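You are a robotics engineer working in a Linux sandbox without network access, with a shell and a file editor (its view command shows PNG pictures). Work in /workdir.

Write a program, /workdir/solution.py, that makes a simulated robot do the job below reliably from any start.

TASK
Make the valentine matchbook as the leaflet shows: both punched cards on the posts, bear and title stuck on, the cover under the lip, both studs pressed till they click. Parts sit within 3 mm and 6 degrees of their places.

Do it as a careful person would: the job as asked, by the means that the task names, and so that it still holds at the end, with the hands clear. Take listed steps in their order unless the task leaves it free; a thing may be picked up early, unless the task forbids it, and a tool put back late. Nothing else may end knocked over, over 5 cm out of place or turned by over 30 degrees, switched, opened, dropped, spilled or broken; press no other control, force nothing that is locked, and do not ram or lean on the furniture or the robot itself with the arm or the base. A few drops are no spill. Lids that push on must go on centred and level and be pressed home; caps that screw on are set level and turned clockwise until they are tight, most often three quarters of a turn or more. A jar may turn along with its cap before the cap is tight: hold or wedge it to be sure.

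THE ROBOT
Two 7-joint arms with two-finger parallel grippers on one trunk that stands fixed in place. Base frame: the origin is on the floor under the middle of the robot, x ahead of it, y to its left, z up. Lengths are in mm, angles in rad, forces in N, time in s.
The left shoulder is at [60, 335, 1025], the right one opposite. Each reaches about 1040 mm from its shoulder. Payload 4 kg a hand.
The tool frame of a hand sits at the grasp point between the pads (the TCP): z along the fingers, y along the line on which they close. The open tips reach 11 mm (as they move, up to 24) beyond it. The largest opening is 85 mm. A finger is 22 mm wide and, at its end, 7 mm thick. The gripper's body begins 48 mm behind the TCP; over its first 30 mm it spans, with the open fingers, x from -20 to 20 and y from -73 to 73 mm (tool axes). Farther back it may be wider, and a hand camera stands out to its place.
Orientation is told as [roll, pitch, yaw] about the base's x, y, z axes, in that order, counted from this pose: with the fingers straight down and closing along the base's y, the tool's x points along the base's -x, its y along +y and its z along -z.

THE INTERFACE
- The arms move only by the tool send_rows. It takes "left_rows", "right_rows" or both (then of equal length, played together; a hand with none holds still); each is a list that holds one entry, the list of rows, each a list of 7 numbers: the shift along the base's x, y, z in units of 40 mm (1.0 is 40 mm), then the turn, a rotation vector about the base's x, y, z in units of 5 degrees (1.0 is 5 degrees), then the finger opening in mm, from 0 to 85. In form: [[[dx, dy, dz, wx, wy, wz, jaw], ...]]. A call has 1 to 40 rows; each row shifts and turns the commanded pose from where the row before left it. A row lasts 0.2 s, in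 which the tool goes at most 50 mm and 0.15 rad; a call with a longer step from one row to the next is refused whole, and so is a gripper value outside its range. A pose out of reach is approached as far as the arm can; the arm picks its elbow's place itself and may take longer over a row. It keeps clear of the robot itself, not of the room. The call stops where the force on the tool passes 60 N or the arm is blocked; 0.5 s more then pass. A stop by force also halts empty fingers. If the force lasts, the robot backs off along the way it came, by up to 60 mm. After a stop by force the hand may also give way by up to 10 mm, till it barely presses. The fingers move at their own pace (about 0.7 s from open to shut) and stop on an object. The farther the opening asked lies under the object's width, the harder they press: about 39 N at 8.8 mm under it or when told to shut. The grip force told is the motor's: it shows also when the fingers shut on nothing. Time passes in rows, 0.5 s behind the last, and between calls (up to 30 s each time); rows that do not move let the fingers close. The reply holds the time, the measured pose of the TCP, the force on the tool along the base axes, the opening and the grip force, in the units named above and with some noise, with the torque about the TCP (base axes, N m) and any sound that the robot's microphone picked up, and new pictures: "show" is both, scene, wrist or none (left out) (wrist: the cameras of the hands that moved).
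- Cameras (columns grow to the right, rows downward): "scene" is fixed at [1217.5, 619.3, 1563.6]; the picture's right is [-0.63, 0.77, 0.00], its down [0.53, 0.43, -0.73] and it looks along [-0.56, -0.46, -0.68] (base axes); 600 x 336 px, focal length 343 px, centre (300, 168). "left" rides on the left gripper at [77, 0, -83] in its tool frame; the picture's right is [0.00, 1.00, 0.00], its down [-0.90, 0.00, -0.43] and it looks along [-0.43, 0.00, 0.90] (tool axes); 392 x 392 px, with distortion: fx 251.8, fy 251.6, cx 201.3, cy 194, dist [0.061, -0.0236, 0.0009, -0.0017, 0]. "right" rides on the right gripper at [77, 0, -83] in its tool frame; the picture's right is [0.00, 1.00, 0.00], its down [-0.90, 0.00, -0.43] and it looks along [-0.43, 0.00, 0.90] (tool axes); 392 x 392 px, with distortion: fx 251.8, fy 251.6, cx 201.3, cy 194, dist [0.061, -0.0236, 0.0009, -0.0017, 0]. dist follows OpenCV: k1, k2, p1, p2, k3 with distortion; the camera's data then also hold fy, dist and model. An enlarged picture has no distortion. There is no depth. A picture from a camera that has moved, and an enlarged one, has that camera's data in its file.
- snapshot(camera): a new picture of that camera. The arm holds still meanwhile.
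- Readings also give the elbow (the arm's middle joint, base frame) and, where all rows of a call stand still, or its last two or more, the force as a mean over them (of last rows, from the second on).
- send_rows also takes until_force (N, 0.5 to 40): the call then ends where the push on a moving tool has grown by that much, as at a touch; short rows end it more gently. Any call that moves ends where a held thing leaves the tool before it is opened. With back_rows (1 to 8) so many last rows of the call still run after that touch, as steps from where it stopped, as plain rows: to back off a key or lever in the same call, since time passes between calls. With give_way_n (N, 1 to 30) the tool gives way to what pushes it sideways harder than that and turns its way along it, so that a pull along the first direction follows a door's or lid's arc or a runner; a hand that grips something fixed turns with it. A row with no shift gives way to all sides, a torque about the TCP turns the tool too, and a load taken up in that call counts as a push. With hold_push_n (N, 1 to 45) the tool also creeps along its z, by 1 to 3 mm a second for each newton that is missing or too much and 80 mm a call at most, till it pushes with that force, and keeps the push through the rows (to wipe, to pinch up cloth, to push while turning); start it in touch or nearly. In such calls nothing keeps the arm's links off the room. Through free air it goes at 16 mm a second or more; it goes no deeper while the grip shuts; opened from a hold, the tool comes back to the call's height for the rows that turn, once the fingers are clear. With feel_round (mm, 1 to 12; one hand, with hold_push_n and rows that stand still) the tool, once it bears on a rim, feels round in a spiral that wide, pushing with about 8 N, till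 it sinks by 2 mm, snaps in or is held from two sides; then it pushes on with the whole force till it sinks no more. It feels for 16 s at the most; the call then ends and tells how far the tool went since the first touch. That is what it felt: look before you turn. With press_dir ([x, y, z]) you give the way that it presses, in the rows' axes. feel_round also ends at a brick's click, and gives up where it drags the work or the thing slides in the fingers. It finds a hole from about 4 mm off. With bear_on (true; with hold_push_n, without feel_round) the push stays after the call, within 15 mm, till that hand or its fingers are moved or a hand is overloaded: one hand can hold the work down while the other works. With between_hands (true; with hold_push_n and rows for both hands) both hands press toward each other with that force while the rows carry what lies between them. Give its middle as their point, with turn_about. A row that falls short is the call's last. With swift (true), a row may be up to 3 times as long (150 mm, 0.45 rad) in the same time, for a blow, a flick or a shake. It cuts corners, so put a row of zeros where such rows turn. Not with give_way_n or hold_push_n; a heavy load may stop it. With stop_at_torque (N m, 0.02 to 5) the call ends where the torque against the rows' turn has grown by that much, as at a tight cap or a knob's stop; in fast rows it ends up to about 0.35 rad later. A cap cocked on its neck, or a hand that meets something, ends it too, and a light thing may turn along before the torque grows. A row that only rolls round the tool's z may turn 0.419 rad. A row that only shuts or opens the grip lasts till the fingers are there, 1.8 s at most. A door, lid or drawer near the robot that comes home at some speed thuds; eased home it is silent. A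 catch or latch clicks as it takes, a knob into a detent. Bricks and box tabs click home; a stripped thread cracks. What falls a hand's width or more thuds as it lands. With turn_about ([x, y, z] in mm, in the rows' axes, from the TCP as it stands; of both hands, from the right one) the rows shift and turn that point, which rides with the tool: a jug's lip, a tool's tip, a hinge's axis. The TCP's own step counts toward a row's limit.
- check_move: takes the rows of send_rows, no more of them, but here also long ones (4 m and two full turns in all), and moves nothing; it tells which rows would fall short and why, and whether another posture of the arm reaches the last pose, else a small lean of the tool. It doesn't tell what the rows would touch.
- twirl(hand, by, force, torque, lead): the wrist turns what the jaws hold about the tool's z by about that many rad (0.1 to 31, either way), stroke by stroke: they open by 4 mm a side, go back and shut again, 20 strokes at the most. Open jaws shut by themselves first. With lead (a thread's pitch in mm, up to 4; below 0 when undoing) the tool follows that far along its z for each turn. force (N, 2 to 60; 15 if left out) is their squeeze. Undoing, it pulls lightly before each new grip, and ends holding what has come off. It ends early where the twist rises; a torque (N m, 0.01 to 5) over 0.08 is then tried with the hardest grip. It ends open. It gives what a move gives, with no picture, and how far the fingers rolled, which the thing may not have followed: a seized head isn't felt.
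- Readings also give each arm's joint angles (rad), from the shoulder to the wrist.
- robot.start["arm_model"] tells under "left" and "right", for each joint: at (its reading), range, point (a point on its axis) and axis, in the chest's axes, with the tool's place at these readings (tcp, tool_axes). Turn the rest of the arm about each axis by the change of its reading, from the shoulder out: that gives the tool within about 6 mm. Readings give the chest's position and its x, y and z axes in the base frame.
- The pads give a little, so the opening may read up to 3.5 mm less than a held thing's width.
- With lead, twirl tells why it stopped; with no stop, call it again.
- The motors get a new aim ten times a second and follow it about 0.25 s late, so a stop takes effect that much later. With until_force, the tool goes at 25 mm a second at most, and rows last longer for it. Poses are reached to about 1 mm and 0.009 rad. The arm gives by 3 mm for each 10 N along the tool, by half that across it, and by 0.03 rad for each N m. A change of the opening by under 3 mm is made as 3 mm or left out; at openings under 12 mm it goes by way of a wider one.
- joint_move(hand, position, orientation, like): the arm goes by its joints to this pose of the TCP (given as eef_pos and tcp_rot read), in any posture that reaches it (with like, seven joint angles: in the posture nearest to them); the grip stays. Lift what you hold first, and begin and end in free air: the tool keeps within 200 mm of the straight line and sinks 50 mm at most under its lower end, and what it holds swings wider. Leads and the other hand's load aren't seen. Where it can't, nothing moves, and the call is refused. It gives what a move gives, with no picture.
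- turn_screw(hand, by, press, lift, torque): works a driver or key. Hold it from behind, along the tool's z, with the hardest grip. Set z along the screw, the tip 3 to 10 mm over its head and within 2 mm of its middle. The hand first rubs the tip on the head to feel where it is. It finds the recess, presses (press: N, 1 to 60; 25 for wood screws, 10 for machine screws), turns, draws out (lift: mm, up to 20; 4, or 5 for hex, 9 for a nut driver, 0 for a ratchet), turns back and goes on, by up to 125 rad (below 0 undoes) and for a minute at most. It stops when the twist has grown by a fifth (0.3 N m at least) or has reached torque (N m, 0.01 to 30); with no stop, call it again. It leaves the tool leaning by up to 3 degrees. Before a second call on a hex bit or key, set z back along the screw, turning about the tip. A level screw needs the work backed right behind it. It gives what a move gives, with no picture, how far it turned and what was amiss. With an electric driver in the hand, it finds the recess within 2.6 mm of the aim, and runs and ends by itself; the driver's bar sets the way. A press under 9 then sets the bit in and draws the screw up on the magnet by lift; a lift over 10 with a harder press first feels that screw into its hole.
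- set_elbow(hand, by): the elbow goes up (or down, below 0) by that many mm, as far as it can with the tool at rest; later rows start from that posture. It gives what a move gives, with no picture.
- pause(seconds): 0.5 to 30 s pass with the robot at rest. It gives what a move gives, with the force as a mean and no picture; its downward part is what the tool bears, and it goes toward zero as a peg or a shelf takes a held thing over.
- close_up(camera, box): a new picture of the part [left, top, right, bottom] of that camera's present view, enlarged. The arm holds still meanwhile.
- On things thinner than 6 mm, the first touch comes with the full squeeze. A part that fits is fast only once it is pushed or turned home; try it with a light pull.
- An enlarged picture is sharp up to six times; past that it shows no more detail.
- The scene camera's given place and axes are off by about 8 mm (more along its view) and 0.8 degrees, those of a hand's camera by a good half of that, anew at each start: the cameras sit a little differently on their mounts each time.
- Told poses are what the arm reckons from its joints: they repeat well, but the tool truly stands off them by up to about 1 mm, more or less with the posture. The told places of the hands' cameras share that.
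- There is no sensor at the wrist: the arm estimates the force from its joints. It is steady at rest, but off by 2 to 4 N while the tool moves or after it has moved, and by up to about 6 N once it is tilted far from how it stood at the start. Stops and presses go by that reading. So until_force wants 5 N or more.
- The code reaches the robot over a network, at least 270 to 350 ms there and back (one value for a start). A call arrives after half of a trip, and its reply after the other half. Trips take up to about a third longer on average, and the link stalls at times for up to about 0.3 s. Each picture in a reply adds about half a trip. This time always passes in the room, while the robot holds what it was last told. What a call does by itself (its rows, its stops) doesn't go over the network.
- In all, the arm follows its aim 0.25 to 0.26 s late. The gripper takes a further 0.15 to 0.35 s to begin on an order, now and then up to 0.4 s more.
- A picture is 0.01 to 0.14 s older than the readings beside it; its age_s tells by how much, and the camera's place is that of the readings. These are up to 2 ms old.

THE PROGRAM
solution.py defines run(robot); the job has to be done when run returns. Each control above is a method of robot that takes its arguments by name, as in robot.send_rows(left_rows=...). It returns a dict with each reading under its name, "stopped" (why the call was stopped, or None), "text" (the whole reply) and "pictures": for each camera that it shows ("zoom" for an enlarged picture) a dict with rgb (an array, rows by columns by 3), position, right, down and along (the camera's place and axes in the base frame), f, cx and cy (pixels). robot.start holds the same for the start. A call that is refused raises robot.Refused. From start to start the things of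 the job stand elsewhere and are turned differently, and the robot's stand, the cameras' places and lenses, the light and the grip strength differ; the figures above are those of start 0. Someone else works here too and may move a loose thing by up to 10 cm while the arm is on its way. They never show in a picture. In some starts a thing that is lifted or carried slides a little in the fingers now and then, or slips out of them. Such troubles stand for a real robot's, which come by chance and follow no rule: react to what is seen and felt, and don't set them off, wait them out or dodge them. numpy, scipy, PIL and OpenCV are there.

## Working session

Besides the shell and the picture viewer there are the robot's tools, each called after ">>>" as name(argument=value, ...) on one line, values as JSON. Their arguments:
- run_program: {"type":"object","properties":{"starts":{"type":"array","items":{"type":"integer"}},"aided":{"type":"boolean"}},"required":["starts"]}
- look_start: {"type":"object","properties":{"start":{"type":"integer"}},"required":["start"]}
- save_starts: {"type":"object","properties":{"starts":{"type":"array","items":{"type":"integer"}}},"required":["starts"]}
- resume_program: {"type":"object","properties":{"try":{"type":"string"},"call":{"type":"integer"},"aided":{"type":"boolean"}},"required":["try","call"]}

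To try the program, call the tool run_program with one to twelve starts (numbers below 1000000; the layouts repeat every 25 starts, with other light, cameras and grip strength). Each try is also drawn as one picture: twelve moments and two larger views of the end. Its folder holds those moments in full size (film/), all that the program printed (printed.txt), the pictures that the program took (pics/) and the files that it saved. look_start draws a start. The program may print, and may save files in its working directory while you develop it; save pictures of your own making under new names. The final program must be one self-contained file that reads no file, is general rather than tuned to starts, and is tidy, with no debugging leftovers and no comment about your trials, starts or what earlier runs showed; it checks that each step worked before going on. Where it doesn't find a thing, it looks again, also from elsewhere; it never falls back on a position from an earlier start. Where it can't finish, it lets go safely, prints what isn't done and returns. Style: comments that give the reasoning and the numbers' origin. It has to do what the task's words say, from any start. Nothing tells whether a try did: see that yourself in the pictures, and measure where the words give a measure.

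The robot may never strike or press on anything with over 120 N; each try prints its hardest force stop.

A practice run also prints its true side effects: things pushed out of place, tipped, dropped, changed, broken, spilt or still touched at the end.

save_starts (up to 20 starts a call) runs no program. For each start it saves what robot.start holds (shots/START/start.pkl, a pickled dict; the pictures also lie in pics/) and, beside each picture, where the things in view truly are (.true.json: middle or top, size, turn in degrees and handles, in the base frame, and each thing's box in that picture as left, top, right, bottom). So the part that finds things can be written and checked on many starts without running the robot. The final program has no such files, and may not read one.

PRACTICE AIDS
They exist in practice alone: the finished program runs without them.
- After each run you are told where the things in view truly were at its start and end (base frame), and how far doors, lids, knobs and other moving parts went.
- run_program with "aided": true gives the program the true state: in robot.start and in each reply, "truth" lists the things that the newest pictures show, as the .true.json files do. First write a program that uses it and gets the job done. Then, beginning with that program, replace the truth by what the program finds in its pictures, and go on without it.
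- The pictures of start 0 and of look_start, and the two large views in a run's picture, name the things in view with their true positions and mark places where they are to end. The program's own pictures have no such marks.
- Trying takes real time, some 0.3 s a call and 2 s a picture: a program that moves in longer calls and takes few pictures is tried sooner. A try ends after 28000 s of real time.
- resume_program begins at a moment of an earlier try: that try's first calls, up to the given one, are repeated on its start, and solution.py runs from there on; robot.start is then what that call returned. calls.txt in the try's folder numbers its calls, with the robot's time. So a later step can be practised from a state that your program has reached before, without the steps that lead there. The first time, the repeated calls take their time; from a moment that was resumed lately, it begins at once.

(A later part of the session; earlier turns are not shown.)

```bash
cd /workdir; cat src/a_base.py
```

```text
"""Make the valentine matchbook: cards on the posts, bear, cover, lip, studs, title.

Lengths are in mm, angles in degrees, forces in N.  Places on the book are given in the book's frame:
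origin in the middle of the back panel's upper face, y along the wrap toward the lip, z up.
The sizes of the parts were measured in enlarged pictures, their places on the book in the leaflet.
"""
import itertools
from contextlib import contextmanager, suppress
from functools import cache

import cv2
import numpy as np
from scipy.ndimage import binary_fill_holes, gaussian_filter1d, map_coordinates, maximum_filter1d
from scipy.optimize import least_squares, linprog
from scipy.spatial.distance import cdist
from scipy.spatial.transform import Rotation

UP = np.array([0.0, 0.0, 1.0])
DOWN = np.diag([-1.0, 1.0, -1.0])           # tool axes at roll = pitch = yaw = 0
CAMERA = np.array([77.0, 0.0, -83.0])       # the hand camera's place in the tool frame
WRIST, REACH = 309.0, (258.0, 722.0)        # arm model: wrist behind the TCP; shoulder to wrist can be 243 to 731
YAW_RANGE = {"left": (-35.0, 305.0), "right": (-305.0, 25.0)}   # what the last joint allows
POSTURE = (-40, 25, -45, 80, 20, 85, 100)   # joint angles at rest; the right arm's are counted as a mirror image


class Failure(Exception):
    """A step could not be done; the text says what was seen or felt."""


class Slip(Failure):
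    """What the fingers held has left them."""


class GiveUp(Exception):
    """Trying again has not helped."""


# ---------------------------------------------------------------- geometry

def vec(*values):
    return np.array(values, float)


def turn(rotvec):
    return Rotation.from_rotvec(np.radians(rotvec)).as_matrix()


def rotvec(matrix):
    return np.degrees(Rotation.from_matrix(matrix).as_rotvec())


def heading(angle):
    return vec(np.cos(np.radians(angle)), np.sin(np.radians(angle)), 0)


def bearing(direction):
    return np.degrees(np.arctan2(direction[1], direction[0]))


def orient(yaw, tilt=0.0, toward=0.0):
    """Tool axes for fingers pointing down at this yaw, the wrist then leant by tilt toward a bearing."""
    return turn(tilt * heading(toward + 90)) @ turn(yaw * UP) @ DOWN


def tip(opening):
    """How far the finger tips lie beyond the TCP: 11 mm open, 24.5 shut, on a 57.5 mm link."""
    return np.sqrt(57.5 ** 2 - (37 - (85.4 - opening) / 2) ** 2) - 33


class Frame:
    """A place with axes; calling it turns local coordinates into the base frame."""

    def __init__(self, origin, axes=np.eye(3)):
        self.origin, self.axes = np.array(origin, float), axes

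    def __call__(self, *point):
        return self.origin + np.asarray(point[0] if len(point) == 1 else point, float) @ self.axes.T

    def local(self, points):
        return (np.asarray(points, float) - self.origin) @ self.axes

    def moved(self, shift, spin=(0, 0, 0)):
        return Frame(self(shift), self.axes @ turn(spin))

    def seen_from(self, other):
        return Frame(other.local(self.origin), other.axes.T @ self.axes)

    def carried_by(self, other):
        return Frame(other(self.origin), other.axes @ self.axes)

    @property
    def yaw(self):
        return bearing(self.axes[:, 0])

    def level(self):
        return Frame(self.origin, turn(self.yaw * UP))


def posed(anchor, axes, point):
    """The pose that brings a point of the tool (anchor) to a point of the room."""
    return Frame(point - axes @ anchor, axes)


def raised(frame, by):
    return Frame(frame.origin + by * UP, frame.axes)


def near(a, b):
    """Whether two sightings are of one thing; the narrowest things here are 14 mm wide."""
    return np.linalg.norm((a - b)[:2]) < 13


def carrying(held, place):
    """The pose that brings a part, which sits in the tool's frame as `held`, to a place."""
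    return Frame((0, 0, 0)).seen_from(held).carried_by(place)


# ---------------------------------------------------------------- pictures

def tint(rgb, shade=0.33):
    """Colours on a log scale on which a shadow counts `shade` times as much as a change of hue."""
    logs = np.log(np.float32(rgb) + 10)
    return logs - (1 - shade) * logs.mean(-1, keepdims=True)


class Picture:
    """A picture whose camera pose is corrected by the calibration of the hand that took it."""

    def __init__(self, data, arm):
        self.data, self.arm = data, arm
        self.rgb = data["rgb"].astype(np.float32)
        axes = np.column_stack([data["right"], data["down"], data["along"]])
        self.told = Frame(data["position"] - arm.skew, Rotation.from_matrix(axes).as_matrix())
        self.eye = self.mounted(arm.mount, arm.bias)

    def mounted(self, mount, bias):
        return Frame(self.told.origin + bias, self.told.axes).moved(mount[:3], mount[3:])

    def pixels(self, points):
        d, local = self.data, self.eye.local(points)
        depth = np.maximum(local[..., 2], 1.0)
        x, y = np.clip(local[..., 0] / depth, -1.2, 1.2), np.clip(local[..., 1] / depth, -1.2, 1.2)
        k1, k2, p1, p2, k3 = d["dist"] if d.get("dist") is not None else np.zeros(5)
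        r2 = x * x + y * y
        gain = 1 + r2 * (k1 + r2 * (k2 + r2 * k3))
        u = x * gain + 2 * p1 * x * y + p2 * (r2 + 2 * x * x)
        v = y * gain + p1 * (r2 + 2 * y * y) + 2 * p2 * x * y
        return np.stack([d["cx"] + d["f"] * u, d["cy"] + d.get("fy", d["f"]) * v], -1)

    def sample(self, image, points):
        """Values of a one-channel image at 3-D points; NaN outside the picture."""
        px = self.pixels(points) - 0.5
        return map_coordinates(image, [px[..., 1], px[..., 0]], order=1, cval=np.nan)

    def pixel_size(self, point):
        return np.linalg.norm(point - self.eye.origin) / self.data["f"]

    def red(self):
        """The mat is dark blue-green, so every part stands out from it in the red channel."""
        return self.rgb[..., 0]

    def redness(self):
        """About 0.4 on a stud, 0.27 on the lip and the title, under 0.15 on all else near the board."""
        red, green, _ = cv2.split(cv2.GaussianBlur(self.rgb, (0, 0), 0.8))
        return (red - green) / (red + green + 20)

    def yellowness(self):
        """0.15 or more on the brass of posts and pins, about 0 on all else."""
        _, green, blue = cv2.split(cv2.GaussianBlur(self.rgb, (0, 0), 0.6))
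        return (green - blue) / (green + blue + 100)

    def colour(self, points):
        return np.nan_to_num([np.nanmedian(self.sample(self.rgb[..., k], points)) for k in range(3)])

    def likeness(self, colour, shade, limit):
        """Brightest where the picture has this colour; all that differs by over `limit` is equally dark."""
        change = tint(cv2.GaussianBlur(self.rgb, (0, 0), 0.8), shade) - tint(colour, shade)
        return -np.minimum(np.linalg.norm(change, axis=2), limit).astype(np.float32)


def plane_grid(frame, half_x, half_y, step):
    x, y = np.meshgrid(np.arange(-half_x, half_x + step / 2, step),
                       np.arange(-half_y, half_y + step / 2, step), indexing="ij")
    return frame(np.stack([x, y, 0 * x], -1))


class Outline:
    """Points along a flat part's edge, on its upper face, with their outward normals."""

    def __init__(self, corners, thickness, holes=(), spacing=2.0, margin=2.0):
        corners = np.array([(x, y, 0.0) for x, y in corners]).reshape(-1, 3)
        points, normals = [], []
        for a, b in zip(corners, np.roll(corners, -1, 0)):
            length = np.linalg.norm(b - a)
            inset = min(margin, length / 3)
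            for s in np.linspace(inset, length - inset, max(1, int(length / spacing))):
                points.append(a + (b - a) * s / length)
                normals.append(np.cross(b - a, UP) / length)
        for (x, y, radius), angle in itertools.product(holes, range(0, 360, 20)):
            points.append(vec(x, y, 0) + radius * heading(angle))
            normals.append(-heading(angle))
        self.corners, self.thickness = corners, thickness
        self.points, self.normals = np.array(points), np.array(normals)


def box(x0, x1, y0, y1):
    return [(x0, y0), (x1, y0), (x1, y1), (x0, y1)]


def trace(picture, image, frame, outline, reach):
    """Look up to `reach` across the outline for the step from bright inside to dark outside.

    Gives which points found one, the rays to it in the camera's axes, and each one's uncertainty.
    """
    pixel = picture.pixel_size(frame.origin)
    blur = max(reach / 8, pixel)
    s = np.arange(-reach - 2 * blur, reach + 2 * blur, blur / 2)
    lines = outline.points[:, None] + s[:, None] * outline.normals[:, None]
    profile = picture.sample(image, frame(lines))
    seen = np.isfinite(profile).all(1)
    fall = -gaussian_filter1d(np.nan_to_num(profile), 2, axis=1, order=1, mode="nearest")
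    rows, peak = np.arange(len(fall)), fall[:, 3:-3].argmax(1) + 3
    before, top, after = (fall[rows, peak + k] for k in (-1, 0, 1))
    seen &= (top >= before) & (top >= after) & (top > 0)
    if seen.any():
        seen &= top > 0.3 * np.percentile(top[seen], 75)
    offset = s[peak] + blur / 4 * (before - after) / np.minimum(before - 2 * top + after, -1e-6)
    found = outline.points + offset[:, None] * outline.normals
    # An edge that faces the camera shows its cut side too, which may pass for part or for ground.
    view = frame.local(picture.eye.origin) - outline.points
    side = outline.thickness * np.maximum((view * outline.normals).sum(1) / view[:, 2], 0)
    found -= 0.5 * side[:, None] * outline.normals
    return seen, picture.eye.local(frame(found[seen])), (max(reach / 8, 0.5 * pixel, 0.1) + side)[seen]


def misfit(eye, frame, outline, seen, rays, sigma):
    """By how many sigmas the traced rays miss the outline when the part lies at `frame`."""
    eye = eye.seen_from(frame)
    rays = rays @ eye.axes.T
    hits = eye.origin - rays * (eye.origin[2] / rays[:, 2:])
    return ((hits - outline.points[seen]) * outline.normals[seen]).sum(1) / sigma


def tamed(residuals):
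    """Cauchy weighting, so that edges of fingers, shadows or print do not pull a fit."""
    return np.sign(residuals) * np.sqrt(np.log1p(residuals ** 2))


FLAT = vec(20, 20, 0.01, 0.01, 0.01, 20)    # how free each of x, y, z and the three turns is in a fit


def fit(picture, image, frame, outline, reach=8.0, freedom=FLAT):
    """Draw an outline onto a part's edges, coarse to fine. Gives its frame and the points that agree."""
    change, agree = np.zeros(6), np.zeros(len(outline.points), bool)
    finest = max(min(reach, 1.2), 3 * picture.pixel_size(frame.origin))
    for r in np.geomspace(max(reach, finest), finest, 4):
        edges = trace(picture, image, frame.moved(change[:3], change[3:]), outline, r)
        if edges[0].sum() < 8:
            return frame, agree

        def errors(c):
            return misfit(picture.eye, frame.moved(c[:3], c[3:]), outline, *edges)

        change = least_squares(lambda c: np.r_[tamed(errors(c)), c / freedom], change,
                               x_scale=np.minimum(freedom, 1), method="lm").x
    agree[np.flatnonzero(edges[0])[np.abs(errors(change)) < 2.5]] = True
    return frame.moved(change[:3], change[3:]), agree


# ---------------------------------------------------------------- arms

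class Arm:
    """One arm, worked in base coordinates that are corrected by its own small `bias`."""

    def __init__(self, robot, side, shared):
        self.robot, self.side, self.shared = robot, side, shared
        sign = 1 if side == "left" else -1
        self.shoulder = vec(60, sign * 335, 1025)
        self.home = Frame((480, sign * 420, 1100), orient(sign * 90))     # higher than anything on the table
        self.lens = robot.start["pictures"][side]
        self.mount, self.bias, self.skew, self.skews = np.zeros(6), np.zeros(3), np.zeros(3), []
        self.jaw = 85.0
        self.aim = self.tool
        self.busy = False                   # while it has to stay where it is
        self.source = None                  # while it holds something: the pose in which it took it

    def call(self, control, **arguments):
        try:
            return getattr(self.robot, control)(**arguments)
        except self.robot.Refused as refusal:
            self.aim = self.tool
            raise Failure(f"the {self.side} arm refused {control}: {refusal}") from refusal

    def reading(self, name):
        return self.shared["reply"][f"{self.side}_{name}"]

    @property
    def tool(self):
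        return Frame(self.reading("eef_pos") + self.bias,
                     Rotation.from_euler("xyz", self.reading("tcp_rot")).as_matrix() @ DOWN)

    @property
    def support(self):
        """The upward force on the tool."""
        return self.reading("ft_force")[2]

    def lean_and_yaw(self, axes):
        """Split an orientation into a lean and a yaw within the wrist's range, so turns go the right way round."""
        back = -axes[:, 2]
        lean = np.degrees(np.arccos(np.clip(back[2], -1, 1))) * heading(bearing(back) + 90)
        yaw = bearing((turn(-lean) @ axes @ DOWN)[:, 0])
        middle = np.mean(YAW_RANGE[self.side])
        return np.r_[lean[:2], middle + (yaw - middle + 180) % 360 - 180]

    def reaches(self, pose):
        low, high = YAW_RANGE[self.side]
        return (REACH[0] < np.linalg.norm(pose(0, 0, -WRIST) - self.shoulder) < REACH[1]
                and low <= self.lean_and_yaw(pose.axes)[2] <= high)

    def stands_at(self, pose):
        error = self.tool.seen_from(pose)
        return np.linalg.norm(error.origin) < 4 and np.linalg.norm(rotvec(error.axes)) < 3

    @property
    def flipped(self):
        """Whether the wrist has bent over backward, after which the other joints soon run into their ends."""
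        return self.reading("joint angles")[5] < 0

    def between(self, start, goal, speed):
        """Poses from one to another, at steps of `speed` mm and at most 7.5 degrees."""
        a, b = self.lean_and_yaw(start.axes), self.lean_and_yaw(goal.axes)
        count = int(max(np.linalg.norm(goal.origin - start.origin) / speed, np.linalg.norm(b - a) / 7.5)) + 1
        return [Frame(origin, turn(vec(*angles[:2], 0)) @ orient(angles[2]))
                for origin, angles in zip(np.linspace(start.origin, goal.origin, count + 1), np.linspace(a, b, count + 1))]

    def rows_to(self, pose, speed):
        rows = []
        for step in self.between(self.aim, pose, speed)[1:]:
            rows.append([*(step.origin - self.aim.origin) / 40, *rotvec(step.axes @ self.aim.axes.T) / 5, self.jaw])
            self.aim = step
        return rows

    def send(self, rows, rest=1, **options):
        rows = np.array(rows + [[0] * 6 + [self.jaw]] * rest, float).tolist()
        for first in range(0, len(rows), 40):
            reply = self.call("send_rows", **{f"{self.side}_rows": [rows[first:first + 40]]}, **options)
            self.shared["reply"] = reply
            self.shared["snaps"] += "heard: snap" in reply["text"]
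            log_reply(self, reply)
            if reply["stopped"]:
                self.aim = self.tool
                if "left the tool" in reply["stopped"]:
                    self.source = None
                    raise Slip(f"something slipped out of the {self.side} hand")
                raise Failure(f"the {self.side} hand was stopped: {reply['stopped']}")

    def follow(self, *poses, speed=35.0, rest=1):
        """Go on from the commanded pose, as is right while touching something."""
        self.send([row for pose in poses for row in self.rows_to(pose, speed)], rest)

    def play(self, steps, speed):
        """Follow (pose, opening) pairs."""
        rows = []
        for pose, self.jaw in steps:
            rows += self.rows_to(pose, speed)
        self.send(rows, rest=2)

    def pose_at(self, angles):
        """Where the tool stands at these joint angles, by the arm's model."""
        model = self.robot.start["arm_model"][self.side]
        pose = Frame(model["tcp"], np.transpose(model["tool_axes"]))
        for change, point, axis in reversed(list(zip(angles - model["at"], model["point"], model["axis"]))):
            spin = turn(np.degrees(change) * np.array(axis))
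            pose = Frame(point + spin @ (pose.origin - point), spin @ pose.axes)
        return Frame(pose.origin + self.robot.start["chest position"], pose.axes)

    def unwind(self):
        """Take up the rest posture, every joint far from its ends. A joint move strays too far if it is over 100 degrees."""
        now, goal = np.array(self.reading("joint angles")), np.radians(POSTURE)
        low = self.tool.origin[2] < self.home.origin[2] - 50
        start = now + low * (goal - now) * vec(0, 0.6, 0, 0.6, 0, 0, 0)     # shoulder and elbow first, to get off the table
        stages = np.linspace(start, goal, int(np.degrees(np.abs(goal - now).max()) / 100) * 2 + 2)[1 - low:-1]
        for pose, angles in [(self.pose_at(angles), angles) for angles in stages] + [(self.home, goal)]:
            self.shared["reply"] = self.call(
                "joint_move", hand=self.side, position=pose.origin.tolist(), like=angles.tolist(),
                orientation=Rotation.from_matrix(pose.axes @ DOWN).as_euler("xyz").tolist())
            log("unwound", self.side, np.degrees(self.reading("joint angles")).round(), self.tool.origin)
        self.aim = self.tool

    def shift(self, by, speed=10.0, rest=1):
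        self.follow(Frame(self.aim.origin + by, self.aim.axes), speed=speed, rest=rest)

    def go(self, *poses, speed=35.0, jaw=None):
        """Go through free air, from the measured pose so that errors do not add up."""
        self.aim = self.tool
        self.jaw = self.jaw if jaw is None else jaw
        self.follow(*poses, speed=speed)

    def lower(self, pose, *heights):
        """Come down over a pose by way of these heights.

        Joint friction scatters each stop by about 0.3 mm, so only half of what is left gets corrected.
        """
        self.go(raised(pose, heights[0]), speed=10)
        for height in heights[1:]:
            error = self.tool.seen_from(self.aim)
            self.aim = self.aim.moved(error.origin / 2, rotvec(error.axes) / 2)
            self.follow(raised(pose, height), speed=2)

    def grip(self, opening):
        self.jaw = opening
        self.send([], rest=5)
        return self.reading("grip_width")

    def seize(self, width, *openings):
        """Close on a thing of this width, to the first of these openings that gives a firm grip."""
        pose, before = self.aim, self.jaw
        for opening in openings:
            if abs(self.grip(opening) - (width - 1)) < 2.5 and self.reading("grasp_force") > 10:      # the pads give
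                self.source = pose
                return
        log("no grip", self.reading("grip_width"), self.reading("grasp_force"))
        self.grip(before)
        raise Failure(f"the {self.side} hand did not get a grip")

    def release(self, opening):
        self.source = None
        self.grip(opening)

    def steer(self, spot, sink=0.0):
        """The arm yields aslant under load and drags what it bears on. This step takes that drift from a spot back."""
        self.shift(0.8 * (spot - self.tool.origin) * vec(1, 1, 0) - UP * sink, speed=1.0, rest=2)

    def press(self, force, step=2.0, depth=40.0):
        """Sink until the tool bears `force` more than now, or something clicks. Says whether it got that far.

        A force stop would make the other hand give way too, so this goes by steps.
        """
        base, spot, snaps = self.support, self.tool.origin, self.shared["snaps"]
        for _ in range(int(depth / step)):
            self.steer(spot, step)
            if self.support - base >= force or self.shared["snaps"] > snaps:
                return True
        return False

    def feel_round(self):
        """Feel for a hole within 4 mm. Such a call always ends with a stop."""
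        with suppress(Failure):
            self.send([], rest=3, hold_push_n=5, feel_round=4, press_dir=[0, 0, -1])

    def ease(self):
        """Take the load off without dragging what the tool bears on."""
        self.follow(self.tool, speed=3, rest=2)

    def picture(self, data):
        """The told places of camera and tool disagree by one shift that is fixed in the room and one that rides on the hand.

        The tool's place is what counts, so both shifts are fitted to all pictures so far and taken off.
        """
        self.skews.append(np.column_stack([np.eye(3), self.tool.axes, data["position"] + self.bias - self.tool(CAMERA)]))
        table = np.vstack(self.skews)
        self.skew = table[-3:, :6] @ np.linalg.lstsq(table[:, :6], table[:, 6], rcond=None)[0]
        return Picture(data, self)

    def snapshot(self):
        return self.picture(self.call("snapshot", camera=self.side)["pictures"][self.side])

    def zoom(self, points, margin=10.0):
        """An enlarged picture that holds these points with a margin in mm around them."""
        tool = self.tool
        axes = tool.axes @ np.column_stack([(0, 1, 0), (-0.902, 0, -0.431), (-0.431, 0, 0.902)])
        view = Picture(dict(self.lens, position=tool(CAMERA) - self.bias + self.skew,
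                            right=axes[:, 0], down=axes[:, 1], along=axes[:, 2]), self)
        points, size = np.atleast_2d(points), view.rgb.shape[0]
        px = np.clip(view.pixels(points), 0, size)
        half = np.ptp(px, axis=0).max() / 2 + margin / view.pixel_size(points.mean(0))
        half = int(np.clip(half, size / 12 + 1, size / 2))
        u, v = np.clip((px.min(0) + px.max(0)) / 2, half, size - half).astype(int).tolist()
        reply = self.call("close_up", camera=self.side, box=[u - half, v - half, u + half, v + half])
        return self.picture(reply["pictures"]["zoom"])
```

```bash
cd /workdir; cat src/b_kit.py src/c_job.py
```

```text
# ---------------------------------------------------------------- the kit

WRAP_Z = 769.0                              # first guess of the wrap's height; each hand then feels it
MAT, TABLE = -11.0, -19.0                   # heights under the wrap's upper face
WRAP = Outline(box(-35, 35, -147, 82), 1.0, spacing=3)
POSTS, POST_TOP = ((18, 43), (-18, 43)), 6.6
CLOSED, COVER_TOP = Outline(box(-35, 35, -51.5, 51), 1.0, spacing=3), 7.3
LIP, LIP_TOP, STUD_TOP = Outline(box(-35, 35, 28.5, 51), 1.0), 7.8, 17.0
SOCKET = Outline([1.3 * heading(a)[:2] for a in range(0, 360, 20)], 0.0)
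HOLDERS, HOLDER_TOP, HOLDER_FLOOR = ((-75, -160), (-75, -205)), -2.5, -6.7
CARD = Outline(box(-29, 29, -48, 48), 1.2, holes=[(-18, 41, 3), (18, 41, 3)])
TITLE = Outline([(-28, -7), (28, -7), (28, 7), (-28, 7), (-20.4, 0)], 2.0)
BEAR = Outline([(-7.5, -32), (-2.8, -31.5), (-0.5, -29), (6.8, -28.1), (8.2, -26), (8.5, -23), (11.2, -19.8),
                (10.6, -18.3), (7.8, -17.8), (7.4, -13), (12.4, -4.6), (12.7, -0.7), (9, 5.1), (9.4, 15.5),
                (5.2, 16.9), (4.6, 26.1), (6, 30.4), (4.2, 32.1), (-0.8, 30.3), (-5.9, 32.2), (-7.6, 30.3),
                (-5.9, 25.6), (-6.2, 17.1), (-9.4, 15.8), (-9.4, 3.7), (-12, 0.9), (-12.8, -2.3), (-9.4, -10.8),
                (-6.8, -13.1), (-7.4, -18.1), (-11.2, -21.9), (-9.2, -24.3), (-10, -26), (-9.4, -30.5)], 2.4)

# Boxes (x0, x1, y0, y1, top, slant in x per height) that a hand keeps out of: table, board, the craft
# things behind the board, and the leaflet's slanting stand on its left with the ribs that prop it.
ROOM = [(-160, 900, -900, 900, TABLE, 0), (-105, 95, -300, 240, MAT, 0), (150, 900, -900, 900, 40, 0),
        (-135, -62, 258, 750, 250, 0.52), (-60, 110, 330, 750, 250, 0)]
# What stands on the board, in the same form: the plinth under the wrap, the parts' beds, the stud holders.
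FIXTURES = [(-31, 31, -115, 62, -1, 0), (20, 50, 152, 218, 1, 0), (20, 50, -278, -212, 1, 0),
            (-65, -55, 152, 188, 1, 0), (-75, -44, -269, -261, 1, 0)]
FIXTURES += [(x - 7, x + 7, y - 7, y + 7, HOLDER_TOP, 0) for x, y in HOLDERS]


def bounds(points):
    """The box under these points."""
    (x0, y0, _), (x1, y1, top) = np.min(points, 0), np.max(points, 0)
    return x0, x1, y0, y1, top, 0


def grown(boxes, sideways, upward):
    return np.add(boxes, (-sideways, sideways, -sideways, sideways, upward, 0)).tolist()


def heights(boxes, points):
    """How high the boxes stand at each point."""
    x0, x1, y0, y1, top, _ = np.transpose(boxes)
    x, y = points[:, :1], points[:, 1:2]
    return np.where((x0 <= x) & (x <= x1) & (y0 <= y) & (y <= y1), top, TABLE).max(1)


@cache
def hand_balls(opening):
    """Points and balls (x, y, z, radius) that stand for fingers, links, body, camera and wrist, in the tool frame."""
    end, half = tip(opening), opening / 2
    fingers = [(x, side * (half + out), end - back, 0) for x in (-11, -4, 4, 11) for side in (-1, 1)
               for out, back in ((0, 0), (0, 12), (0, 24), (7, 0), (7, 6), (14, 12), (14, 24))]
    links = [(0, side * (half / 2 + 30), -30, 18) for side in (-1, 1)]
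    body = [(0, y, -63, 24) for y in (-50, -17, 17, 50)]
    return np.array(fingers + links + body + [(77, 0, -95, 25)] + [(0, 0, z, 46) for z in range(-125, -310, -45)])


def clearance(pose, balls, boxes):
    """The least distance between a hand and boxes that stand on the ground; pose and boxes share one frame."""
    x, y, z = pose(balls[:, :3]).T[..., None]
    x0, x1, y0, y1, top, slant = np.transpose(boxes)
    gaps = np.stack([np.maximum(x0 + slant * z - x, x - x1 - slant * z), np.maximum(y0 - y, y - y1), z - top])
    distance = np.linalg.norm(np.maximum(gaps, 0), axis=0) + np.minimum(gaps.max(0), 0)
    return (distance - balls[:, 3:]).min()


def pinch(point, axes, opening, depth):
    """The pose in which the pads close round `point` and their lowest corner is `depth` under it."""
    slope = axes[2, 0]
    low = np.clip(25 * slope, -11, 11)      # the more the hand leans, the nearer its low corner the pad bears
    return posed(vec(-low, 0, tip(opening)), axes, point - UP * (depth - (11 - abs(low)) * abs(slope)))


def paint(corners, size, step, yaw):
    """A polygon as a mask on a square plane_grid, turned by yaw."""
    corners = np.array(corners)[:, :2] @ turn(yaw * UP)[:2, :2].T
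    mask = np.zeros((int(2 * size / step + 1.5),) * 2, np.uint8)
    cv2.fillPoly(mask, [np.round(((corners + size) / step)[:, ::-1] * 16).astype(np.int32)], 1, shift=4)
    return mask


def flatten(picture, image, frame, half_x, half_y, step):
    """A plane as seen from straight above; what is out of view gets the picture's median."""
    blur = max(0.5, 0.4 * step / picture.pixel_size(frame.origin))
    grid = plane_grid(frame, half_x, half_y, step)
    return cv2.merge([np.nan_to_num(picture.sample(channel, grid), nan=np.median(channel)).astype(np.float32)
                      for channel in cv2.split(cv2.GaussianBlur(image, (0, 0), blur))])


def sweep(picture, image, around, half, outline, yaws, step, rate):
    """Try a shape at all places and yaws on a plane. Gives the frame that `rate` scores best, and that score."""
    size = np.ceil((np.linalg.norm(outline.corners, axis=1).max() + 8) / step) * step
    flat = flatten(picture, image, around, half[0] + size, half[1] + size, step)
    best = (around, -np.inf)
    for yaw in yaws:
        score = rate(flat, paint(outline.corners, size, step, yaw).astype(np.float32), size, yaw)
        score = np.where(score <= 1, score, -1)         # a blank patch has no correlation
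        i, j = np.unravel_index(score.argmax(), score.shape)
        if score[i, j] > best[1]:
            best = (around.moved(vec(i * step - half[0], j * step - half[1], 0), yaw * UP), float(score[i, j]))
    return best


def widened(mask, pixels):
    return np.float32(cv2.distanceTransform(np.uint8(mask == 0), cv2.DIST_L2, cv2.DIST_MASK_PRECISE) <= pixels + 0.3)


def search(picture, image, around, half, outline, yaws, step=2.0, rim=8.0):
    """Where a bright shape with a dark rim fits best. Gives its frame and the correlation."""
    def rate(flat, shape, *_):
        return cv2.matchTemplate(flat, shape, cv2.TM_CCOEFF_NORMED, mask=widened(shape, rim / step))

    return sweep(picture, image, around, half, outline, yaws, step, rate)


class Part:
    """A flat part, pinched across x. Its bed is given on the board, its place on the book."""

    yaws = range(-90, 90, 10)               # most outlines are the same both ways round; a fall does not turn it that far

    def __init__(self, name, outline, bed, place):
        self.name, self.outline, self.place = name, outline, vec(*place)
        self.bed = vec(*bed, outline.thickness + 1)
        self.half = np.abs(outline.corners).max(0)[:2]
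        self.width = 2 * self.half[0]
        self.area = np.pad(2.0 * np.argwhere(paint(outline.corners, 50, 2, 0)) - 50, ((0, 0), (0, 1)))
        self.frame = None                   # where it was last known to lie
        self.face = None                    # the picture in which it was first found, and its frame there
        self.lost = True                    # whenever it may not lie there
        self.misses = 0                     # how often in a row it could not be lifted

    def hunt(self, picture, around, half, yaws, step):
        """Its rough frame and a score. If it was never seen, it has to stand out from the dark mat."""
        if self.face is None:
            return search(picture, picture.red(), around, half, self.outline, yaws, step, 4)
        return self.recognise(picture, around, half, yaws, step)


class Card(Part):
    depth, least_depth = 3.8, 3.0           # how far the finger tips should, and must, get under its upper face
    spots, spins = (-10, -20, -33, 5, 20, 33, -38, 38), (0,)        # where and which way it can be pinched

    def grips(self):
        """Points along y and leans; upright and near the middle if the room allows."""
        return [(y, lean) for ys in (self.spots[:3], self.spots[3:]) for lean in range(0, 50, 10) for y in ys]

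    @staticmethod
    def colour(picture, frame):
        return picture.colour(plane_grid(frame.moved((0, 22, 0)), 20, 12, 2))       # no finger hides this end

    def recognise(self, picture, around, half, yaws, step):
        """By its hue alone, which is all that tells the pink card from the wrap."""
        return search(picture, picture.likeness(self.colour(*self.face), 0.1, 0.15), around, half, CARD, yaws, step, 6)

    def follow(self, picture, guess, freedom, reach=2):
        """Its exact frame, if the guess is right to within `reach`, and the share of its edge that was seen."""
        frame, agree = fit(picture, picture.likeness(self.colour(picture, guess), 0.33, 0.25), guess, CARD, reach, freedom)
        log("card", frame.seen_from(guess), rotvec(frame.seen_from(guess).axes), agree.mean())
        return frame, agree.mean()

    def see(self, picture, guess):
        """Its exact frame within 10 mm and 8 degrees of a guess, and a score."""
        image = picture.likeness(self.colour(picture, guess), 0.1, 0.15)
        frame, likeness = search(picture, image, guess, (10, 10), CARD, range(-8, 9, 2), 1, 4)
        frame, share = self.follow(picture, frame, vec(9, 9, 0.3, 0.5, 0.5, 9), 3)
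        return frame, (likeness + share) / 2


class Sticker(Part):
    """It is pinched at `hold` along y and pinned down at `pin`. It is thick enough to be taken off a bare top.

    Its route from the bed does not run along any edge, over which it could tumble glue side up if it fell.
    """

    spots, spins = (0, -8, 8), (0, 90, -90)

    def __init__(self, name, outline, bed, place, hold, pin, route):
        super().__init__(name, outline, bed, place)
        self.hold, self.pin, self.route = hold, pin, route
        self.depth, self.least_depth = outline.thickness + 1.2, outline.thickness - 0.8

    def grips(self):
        return [(self.hold, 45)]            # so far over, the hand leaves room for the other

    def recognise(self, picture, around, half, yaws, step):
        """By its print as first seen, whatever lies behind it."""
        def rate(flat, shape, size, yaw):
            first, frame = self.face
            face = flatten(first, first.rgb, frame.moved((0, 0, 0), -yaw * UP), size, size, step)
            return cv2.matchTemplate(tint(flat), tint(face), cv2.TM_CCOEFF_NORMED, mask=shape)

        return sweep(picture, picture.rgb, around, half, self.outline, yaws, step, rate)

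    def see(self, picture, guess):
        """Its exact frame within 8 mm and 12 degrees of a guess, and a score."""
        if self.face is not None:
            return self.recognise(picture, guess, (8, 8), np.arange(-12, 12.1, 0.75), 0.5)
        frame, likeness = self.hunt(picture, guess, (10, 10), range(-8, 9, 4), 1)
        frame, agree = fit(picture, picture.red(), frame, self.outline, 3, vec(9, 9, 0.3, 0.1, 0.1, 9))
        return frame, (likeness + agree.mean()) / 2


class Title(Sticker):
    def hunt(self, picture, around, half, yaws, step):
        """As a red bar: its fine print is only recognised once its height and slope are known."""
        return search(picture, picture.redness(), around, half, self.outline, yaws, step, 4)


# ---------------------------------------------------------------- the job

CORNER = vec(-11, 0, tip(0))                # the low corner of shut fingers when the camera is on the upper side
PRESSER = orient(118, 60, 118)              # the left hand's thin way in beside the right one, clear of the stand
CALIBRATION_VIEWS = {                       # yaw, distance, lean, bearing of the lean, place along the wrap
    "right": [(-10, 280, 0, 180, -60), (-270, 230, 10, -90, -60), (-180, 200, 25, 180, -30), (-90, 140, 20, -90, 30)],
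    "left": [(10, 280, 0, 180, 0), (270, 230, 10, 135, -30), (180, 200, 25, 180, -30), (90, 140, 15, 135, 20)]}


class Bench:
    """The two arms at the board: getting about, and finding the wrap."""

    def __init__(self, robot):
        self.shared = {"reply": robot.start, "snaps": 0}
        self.left, self.right = Arm(robot, "left", self.shared), Arm(robot, "right", self.shared)
        self.board = self.book = None       # the wrap where it first lay, and where it lies now

    def hands(self):
        return [arm for arm in (self.right, self.left) if not arm.busy]

    def apart(self, poses, opening):
        """Whether the right hand keeps clear of the left one, if that is busy, in all these poses."""
        ours, theirs = hand_balls(opening), hand_balls(0)
        return not self.left.busy or all(
            (cdist(pose(ours[:, :3]), self.left.tool(theirs[:, :3])) - ours[:, 3:] - theirs[:, 3]).min() > 8 for pose in poses)

    def free(self, arm, pose, opening, boxes=(), margin=1.0):
        return (arm.reaches(pose) and clearance(pose.seen_from(self.board), hand_balls(opening), ROOM + list(boxes)) > margin
                and self.apart([pose], opening))

    def route(self, arm, pose, jaw, height):
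        """Up, over and down, with the finger tips at least `height` over the wrap on the way.

        The left hand comes in by a gate in front of the leaflet's stand. The right one turns farther out if it has to.
        """
        level = self.board.origin[2] + height + 24
        start, end = (raised(frame, max(0, level - frame.origin[2])) for frame in (arm.tool, pose))
        if arm is self.left and (self.board.local(start.origin)[1] > 260) != (self.board.local(end.origin)[1] > 260):
            return start, Frame(self.board(-150, 130, 220), orient(70)), end, pose
        for out in (0, 100, 200):
            first, last = (Frame(frame.origin - (0, out, 0), frame.axes) for frame in (start, end))
            if self.apart(arm.between(first, last, 20), max(arm.jaw, jaw or 0)):
                break
        return (start, first, last, end, pose) if out else (start, end, pose)

    def rest(self, arm, jaw=None, unwind=False):
        arm.go(*self.route(arm, arm.home, jaw, 55), jaw=jaw)
        log("rest", arm.side, np.degrees(arm.reading("joint angles")).round())
        if unwind or arm.flipped or not arm.stands_at(arm.home):
            arm.unwind()

    def travel(self, arm, pose, jaw=None, height=55.0):
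        """Go to a pose. An empty hand whose joints are in the way starts afresh from its rest."""
        for again in (False, True):
            if arm.source is None and (again or arm.flipped):
                self.rest(arm, unwind=again)
            arm.go(*self.route(arm, pose, jaw, height), jaw=jaw)
            if arm.stands_at(pose):
                return
        raise Failure(f"the {arm.side} arm did not reach the pose asked of it")

    def make_way(self, arm):
        """Send the other hand to its rest, unless it is there or busy."""
        other = self.left if arm is self.right else self.right
        if not other.busy and np.linalg.norm(other.tool.origin - other.home.origin) > 20:
            self.rest(other)

    def let_go(self, arm):
        """Put what the hand holds back where it came from, and lift the hand clear."""
        if arm.source is not None:
            with suppress(Failure):
                self.travel(arm, raised(arm.source, 12))
                arm.lower(arm.source, 5, 0.5)
            arm.release(arm.reading("grip_width") + 10)
        if arm.tool.origin[2] < WRAP_Z + 70:
            arm.go(raised(arm.tool, 30), speed=6)

    @contextmanager
    def guarded(self):
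        """If what is done within fails, say why and free the hands, ready for another try."""
        try:
            yield
        except Failure as failure:
            print(f"trouble: {failure}")
            log("TROUBLE", failure); truth(self.left.robot, *(["stud"] if 'stud' in self.now else ["punched", "padded"]), cam="scene")
            for arm in self.hands():
                with suppress(Failure):
                    self.let_go(arm)
            checkpoint(self, "trouble")

    def viewpoint(self, arm, target, yaw, distance, lean=0.0, toward=None, aside=10.0):
        """A pose with the target `distance` from the camera and `aside` degrees off the fingers' direction.

        The wrist leans toward the shoulder, or as asked, by as much more or less as reach and room need.
        """
        toward = bearing(arm.shoulder - target) if toward is None else toward
        anchor = CAMERA + distance * (turn(vec(0, -aside, 0)) @ UP)
        for more, swing in itertools.product([*range(0, 45, 3), -10, -20], (0, -25, 25)):
            pose = posed(anchor, orient(yaw, lean + more, toward + swing), target)
            if self.free(arm, pose, 85, margin=12):
                return pose
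        raise Failure(f"the {arm.side} hand cannot look at {np.round(target)}")

    def find_wrap(self):
        """Find the long bright wrap on the dark board, from high above."""
        for y in (-60, -200, 60):
            self.right.go(Frame((560, y, 1090), orient(-20, 10, 180)))
            picture = self.right.snapshot()
            frame, score = search(picture, picture.red(), Frame((640, y, WRAP_Z)), (159, 219), WRAP,
                                  range(-24, 25, 3), step=3, rim=18)
            frame, agree = fit(picture, picture.red(), frame, WRAP)
            log("wrap coarse", frame, score, agree.mean())
            if score > 0.7 and agree.mean() > 0.6:
                self.book = self.board = frame
                return
        raise Failure("the wrap is not to be seen on the table")

    def calibrate(self, arm):
        """Find how the camera sits on its mount, from views of the wrap and a touch. Gives the wrap's frame."""
        shots = []
        for yaw, distance, lean, toward, y in CALIBRATION_VIEWS[arm.side]:
            self.travel(arm, self.viewpoint(arm, self.book(0, y, 0), yaw, distance, lean, toward, aside=18), jaw=85)
            picture = arm.zoom(self.book(WRAP.corners), margin=18)
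            frame, agree = fit(picture, picture.red(), self.book, WRAP, 14, vec(20, 20, 5, 0.5, 0.5, 5))
            log("view", arm.side, yaw, frame, agree.mean())
            if agree.mean() > 0.45:
                shots.append((picture, trace(picture, picture.red(), frame, WRAP, 2.0)))
        if len(shots) < 3:
            raise Failure(f"the {arm.side} camera does not show the wrap well enough")
        seen = self.solve_mount(shots, self.book, 20.0)[1]
        axes = orient(-90, 30, -90) if arm is self.right else PRESSER
        self.travel(arm, posed(CORNER, axes, seen(0, -10, 7)), jaw=0)
        if not arm.press(5, depth=20):
            raise Failure("the wrap is not felt where it is seen")
        height = arm.tool(CORNER)[2] + 0.3  # pad and card give that much under 5 N
        log("felt", seen, height, arm.reading("ft_force"))
        arm.shift(15 * UP)
        arm.mount, wrap = self.solve_mount(shots, raised(seen, height - seen.origin[2]), 0.1)
        return wrap

    @staticmethod
    def solve_mount(shots, guess, height_error):
        # Unknowns and their spreads: the mount, the wrap's place and yaw, and the arm's own error in each view.
        spread = np.r_[4, 4, 10, [0.3] * 3, 20, 20, height_error, 5, ([0.4] * 3 + [0.05] * 3) * len(shots)]

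        def wrap(c):
            return guess.level().moved(c[6:9], c[9] * UP)

        def errors(c):
            return np.concatenate([misfit(p.mounted(c[:6] + own, 0), wrap(c), WRAP, *edges)
                                   for (p, edges), own in zip(shots, c[10:].reshape(-1, 6))])

        c = np.zeros(len(spread))
        for weigh in (lambda r: r / 3, tamed):
            c = least_squares(lambda c: np.r_[weigh(errors(c)), c / spread], c, x_scale=spread, method="lm").x
        log("mount", c[:6], wrap(c), "rms", np.median(np.abs(errors(c))))
        return c[:6], wrap(c)

    def set_up(self):
        """Find the wrap and bring both hands to agree on where it is."""
        for arm in (self.left, self.right):
            arm.go(raised(arm.tool, arm.home.origin[2] - arm.tool.origin[2]))
            arm.unwind()
        self.find_wrap()
        self.book = self.board = self.calibrate(self.right)
        self.rest(self.right)
        self.left.bias = self.book.origin - self.calibrate(self.left).origin
        self.rest(self.left)
```

```bash
cd /workdir; cat src/e_folds.py src/g_main.py; cat dev/final.py dev/build.sh dev/sm.sh dev/lg.sh
```

```text
LIP_HOLES = np.array([(-18, 69.5, 0), (18, 69.5, 0)])       # while the lip lies open
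LIP_HOLE = Outline([2.2 * heading(a)[:2] for a in range(0, 360, 20)], 0.0)


class Flap:
    """A narrow strip and a panel that hinge on one end of the back, and the hand that folds them.

    Pushing on the panel bends the inner crease alone, and card springs back. So each crease is first
    overbent by itself: the inner one by pushing, the outer one by pinching the panel and swinging it.
    """

    def __init__(self, book, arm, side, strip, x, edge):
        self.book, self.arm, self.side, self.strip, self.x, self.edge = book, arm, side, strip, x, edge

    def step(self, inner, outer, along, roll, pitch, opening, off=0.5, outside=0.0):
        """Pose and opening that put the outer finger's tip `along` the panel, `off` its outer face.

        inner and outer are the creases' angles; the wrist leans outward by roll, toward the robot by pitch.
        """
        a, c = np.radians(inner), np.radians(inner + outer)
        out = 52 + self.strip * np.cos(a) + along * np.cos(c) + off * np.sin(c)
        up = -0.5 + self.strip * np.sin(a) + along * np.sin(c) - off * np.cos(c)
        axes = self.book.axes @ turn(vec(-self.side * roll, 0, 0)) @ orient(180, pitch, 180)
        anchor = vec(self.edge, -self.side * (opening / 2 + outside), tip(opening))
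        return posed(anchor, axes, self.book(self.x, self.side * out, up)), opening

    def play(self, steps, speed):
        try:
            self.arm.play([self.step(*step) for step in steps], speed)
        except Slip:                        # the flap stays between the fingers, so folding can go on
            self.arm.play([self.step(*steps[-1])], speed)
        if VERBOSE: hinges(self.arm.robot, str(steps[-1][:2]))


class Folds(Placing):
    def fold_cover(self):
        left, right = self.left, self.right
        cover = Flap(self.book, right, -1, 7, 0, 0)
        self.hold_book()
        start = cover.step(0, 0, 93, 45, 0, 30, 3.7)[0]
        self.travel(right, raised(start, 30), jaw=30)
        self.fit_book(right.zoom(self.book(WRAP.corners)))
        cover.book = self.book
        right.lower(cover.step(0, 0, 93, 45, 0, 30, 3.7)[0], 6, 0)
        cover.play([(0, 0, 85, 45, 0, 30, 4)], 3)
        cover.play([(3, 3, 84.5, 45, 0, 30, 4), (8, 7, 83, 45, 0, 30, 3), (17, 13, 78, 45, 0, 30, 2)]
                   + [(inner, 10, 75, 45, 0, 30) for inner in (35, 50, 65, 80, 95, 108, 118)], 8)
        cover.play([(105, 7, 75, 40, 5, 30), (95, 7, 75, 30, 10, 30), (85, 5, 75, 15, 20, 30), (77, 3, 75, 10, 30, 30)], 8)
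        cover.play([(77, 3, 75, 10, 30, opening) for opening in (20, 10, 0, 0, 0)], 3)
        cover.play([(inner, 80 - inner, 75, 10, 30, 0) for inner in (60, 40, 20, 0, -22)], 2)
        cover.play([(-22, angle + 22, 75, 90 - angle, 30, 0) for angle in (88, 94)], 8)
        cover.play([(inner, 94 - inner, 75, -4, 30, 0) for inner in (0, 20, 35, 50)], 2)
        cover.play([(50, 44, 75, -4, 30, opening) for opening in (10, 20, 30)], 3)
        cover.play([(56, 56, 72, 5, 20, 30), (62, 62, 68, 25, 10, 30), (70, 70, 65, 45, 0, 30),
                    (76, 76, 65, 45, 0, 30, 2)], 8)
        cover.play([(76, 76, 65, 45, 0, opening, 2) for opening in (20, 10, 0)], 3)
        left.shift(8 * UP, speed=3, rest=0)
        left.shift(self.book.axes @ vec(-20, 30, 30), speed=10)
        cover.play([(85, 85, 65, 45, 0, 0, 4), (90, 90, 62, 45, 0, 0, 7)], 5)
        if not right.press(10, depth=24):
            raise Failure("the right hand does not get the cover down")
        log("cover held", self.book.local(right.tool(0, 7, tip(0))), right.reading("ft_force"))
        hinges(right.robot, "cover down")

    def check_cover(self, picture):
        """The folded cover ends short of the posts: the card's pink shows between them, but not behind them."""
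        card, cover = (tint(picture.colour(plane_grid(self.book.moved(middle), 10, half, 1)), 0.1)
                       for middle, half in (((2, 45, 2.4), 3), ((12, 26, COVER_TOP), 6)))
        log("cover check", np.linalg.norm(card - cover))
        if np.linalg.norm(card - cover) < 0.035:    # a third of what the two colours differ by
            raise Failure("the cover does not lie over the cards")

    def find_open_lip(self, picture):
        """By its two holes, through which the dark mat shows; a finger hides part of its end."""
        holes = [search(picture, -picture.red(), self.book.moved(hole), (6, 6), LIP_HOLE, [0], 0.25, 2.5) for hole in LIP_HOLES]
        shifts = self.book.local([hole.origin for hole, _ in holes]) - LIP_HOLES
        log("open lip", shifts, *[score for _, score in holes])
        if min(score for _, score in holes) < 0.6 or np.linalg.norm(shifts[0] - shifts[1]) > 2.5:
            raise Failure("the lip does not lie open where it should")
        self.book = self.book.moved(shifts.mean(0))

    def fold_lip(self):
        left = self.left
        lip = Flap(self.book, left, 1, 8, -22, -11)
        self.travel(left, raised(lip.step(0, 0, 32, 40, 30, 30, 4)[0], 25), jaw=30, height=35)
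        picture = left.zoom(self.book([(x, y, 0) for x in (-35, 35) for y in (50, 82)]), margin=15)
        self.find_open_lip(picture)
        self.check_cover(picture)
        lip.book = self.book
        left.lower(lip.step(0, 0, 28, 40, 30, 30, 4)[0], 8, 3, 0)
        lip.play([(0, 0, 18.5, 40, 30, 30, 4.3)], 3)
        lip.play([(3, 3, 18, 40, 30, 30, 3.5), (10, 8, 17, 40, 30, 30, 2.5), (22, 12, 15, 40, 30, 30, 1.5)]
                 + [(inner, 8, 13, 40, 30, 30) for inner in (42, 57, 72, 87, 102, 118)], 3)
        lip.play([(95, 7, 13, 30, 30, 30), (85, 5, 12, 20, 30, 30), (77, 3, 11, 10, 30, 30)], 3)
        lip.play([(77, 3, 11, 10, 30, opening) for opening in (20, 10, 0, 0, 0)], 3)
        lip.play([(inner, 80 - inner, 11, 10, 30, 0) for inner in (60, 40, 20, 0)] + [(0, 85, 11, 5, 30, 0)], 2)
        lip.play([(inner, 85 - inner, 11, 5, 30, 0) for inner in (20, 35, 48)], 2)
        left.grip(30)                       # the arm keeps still: the fingers open late and would carry the lip along
        lip.play([(45, 38, 11, 5, 30, 30), (56, 56, 12, 10, 30, 30), (62, 62, 13, 25, 30, 30), (70, 70, 13, 40, 30, 30)], 3)
        lip.play([(76, 76, 8, 42, 30, 30, 0.5, 7), (81, 81, 9, 45, 30, 30, 0.5, 7)], 1.5)
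        lip.play([(81, 81, 9, 45, 30, opening, 0.5, 7) for opening in (25, 20, 15, 10, 0, 0, 0)], 1)
        lip.play([(85, 85, 9, 40, 30, 0, 0.5, 7)], 1)
        self.seat_lip()

    def lip_error(self):
        """By how much the lip's free hole lies beyond its post.

        The book creeps by up to 2 mm in folding, so small errors are told by where the post's brass begins in the hole.
        """
        around = self.book.moved((18, 43, LIP_TOP))
        picture = self.left.zoom(around.origin, 16)
        darkness = -np.minimum(picture.red(), 1.8 * picture.rgb[..., 2])    # red and white count alike, brass as dark
        hole, score = search(picture, darkness, around, (2, 8), LIP_HOLE, [0], 0.25, 2.5)
        if score < 0.5:
            raise Failure("the lip's hole is not to be seen")
        brass = picture.sample(picture.yellowness(), plane_grid(hole, 0.5, 2.5, 0.1)).mean(0) > 0.065
        beyond, rim = around.local(hole.origin)[1], np.argmax([*brass, True]) / 10 - 2.5
        log("hole", around.local(hole.origin), score, -1.8 - rim, self.book.local(self.left.tool(-11, -7, tip(0))), self.left.reading("ft_force")); keep("hole", picture, around=around)
        hinges(self.left.robot, "lip down")
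        return beyond if beyond > 3.5 else -1.8 - rim   # in a seated hole the brass begins 1.8 mm short of the middle

    def seat_lip(self):
        """Press the lip down and work it along till its holes lie over the posts."""
        left, along = self.left, self.book.axes[:, 1]
        if not left.press(4, depth=14):
            raise Failure("the left hand does not get the lip down")
        error = self.lip_error()
        if error < -1.4:                    # the foot leans in; pressed beyond the posts, the lip levers it up
            left.ease()
            left.shift(6 * UP - 7 * along, speed=2)
            left.press(6, depth=14)
        for _ in range(4):                  # after more steps than these the finger would run off the lip
            if abs(error) > 1.4:            # a stud's point finds the post through a hole that is this far off
                left.shift(-np.sign(error) * 2 * along, speed=0.5, rest=2)
                error = self.lip_error()
        if abs(error) > 3:
            raise Failure("the lip's holes do not come over the posts")


class Matchbook(Studs):
    """The job, step by step."""

    def persist(self, step, *arguments, tries=8):
        """Repeat a step until it has worked."""
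        for again in range(tries):
            with self.guarded():
                if again and self.book is not None and len(self.hands()) == 2:
                    self.look_at_book()
                return step(*arguments)
        raise GiveUp(f"gave up after {tries} tries")

    def find_parts(self):
        """Get to know how each part looks while it lies alone on its bed."""
        for part in sorted(self.parts, key=lambda part: part.bed[1]):
            if part.lost:
                self.find_part(part)

    def fold(self):
        """Fold both flaps. The left hand stays on the lip, which would spring back."""
        self.check_card(self.right, self.parts[1])      # sticking the bear on may have lifted it
        self.gather_studs(2)
        self.make_way(self.left)
        self.fold_cover(); checkpoint(self, "cover")
        self.right.busy = True
        self.persist(self.fold_lip, tries=3)
        self.right.busy, self.left.busy, self.closed = False, True, True
        self.right.ease()
        self.right.shift(15 * UP, speed=4)

    def leave_lip(self):
        self.left.busy = False
        self.left.ease()
        self.left.shift(20 * UP, speed=4)
        self.left.shift(self.book.axes @ vec(-20, 40, 20))

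    def first_stud(self):
        self.fasten(18)
        hinges(self.left.robot, "stud 1")
        self.leave_lip()

    def steps(self):
        blue, pink, bear, title = self.parts
        return [("finding the wrap", self.persist, self.set_up),
                ("finding the parts", self.persist, self.find_parts),
                ("standing the studs up", self.gather_studs, 2),
                ("threading the blue card", self.persist, self.thread_card, blue),
                ("threading the pink card", self.persist, self.thread_card, pink),
                ("sticking the bear on", self.persist, self.stick, bear),
                ("folding cover and lip", self.fold),
                ("pressing the first stud in", self.persist, self.first_stud),
                ("pressing the second stud in", self.persist, self.fasten, -18),
                ("sticking the title on", self.persist, self.stick, title)]

    def make(self):
        steps = self.steps()
        steps = steps[getattr(self, "resume", 0):]  # DEBUG
        try:
            while steps:
                self.now = steps[0][0]  # DEBUG
                _, step, *arguments = steps[0]
                step(*arguments)
                checkpoint(self, self.now)
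                steps.pop(0)
        except Exception as trouble:        # whatever it was, the hands have to end empty and clear
            log("CRASH", where(), repr(trouble))
            print(f"stopped: {trouble}")
            for name, *_ in steps:
                print(f"not done: {name}")
        for arm in (self.right, self.left):
            with suppress(Failure):
                self.let_go(arm)
        for arm in (self.left, self.right):
            with suppress(Failure):
                arm.go(arm.home) if self.board is None else self.rest(arm)


def run(robot):
    Matchbook(robot).make()
import glob,re,sys
s=''.join(open(f).read() for f in sorted(glob.glob('/workdir/src/*.py')))
D=r'(?:log|log_reply|truth|keep|hinges|checkpoint)\('
out=[]
for l in s.split('\n'):
    if re.match(r'\s*(?:'+D+r'|if VERBOSE)',l) or l.endswith('# DEBUG'): continue
    out.append(re.sub(r'; '+D+'.*','',l))
s='\n'.join(out)
assert not re.search(r'(?<![\w.])'+D+r'|VERBOSE|self\.now',s)
open(sys.argv[1] if len(sys.argv)>1 else '/workdir/solution.py','w').write(s); compile(s,'s','exec'); print(len(out),'lines, longest',max(map(len,out)))
#!/bin/bash
# build.sh [experiment] [run checkpoint-or-time]: the latter two embed a saved state and print the call to resume from
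cd /workdir; cat src/*.py dev/dbg.py ${1:-dev/e1.py} > solution.py
if [ -n "$2" ]; then python3 - "$2" "$3" <<'P'
import sys,glob,base64
d=glob.glob(f'/workdir/runs/{sys.argv[1]}')[0]
f=sorted(glob.glob(f'{d}/s*{sys.argv[2]}*.st'))[-1]; t=float(f.split('/s')[-1].split('_')[0])
open('/workdir/solution.py','a').write(f'\nSTATE={base64.b64encode(open(f,"rb").read())!r}\n')
print(f,''.join(l for l in open(d+'/calls.txt') if f" {t} " in l)[:400])
P
fi
python3 -m py_compile solution.py; true
#!/bin/bash
# sm.sh run [extra-regex]: troubles and outcome of each start
for d in /workdir/runs/$1_start*; do echo "== $(basename $d)"; grep -A1 -E 'TROUBLE' $d/log.txt | grep -v '^--' | cut -c1-260; grep -E "CRASH" $d/log.txt | python3 -c "
import sys
for l in sys.stdin: print('CRASH',l.strip()[-230:])"; [ -n "$2" ] && grep -E "$2" $d/log.txt | cut -c1-200; grep -E 'DONE' $d/log.txt; done; true
#!/bin/bash
# lg.sh run start [from-checkpoint] [exclude-regex]
sed -n "/${3:-CHECKPOINT setup}/,\$p" /workdir/runs/$1_start$2/log.txt | grep -v -E "^[0-9.]+ rest |rated|NEAR|unwound${4:+|$4}" | python3 -c "
import sys
for l in sys.stdin:
    l=l.rstrip()
    print(l[:12]+' CRASH '+l[-260:] if 'CRASH' in l else l[:190])"
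```

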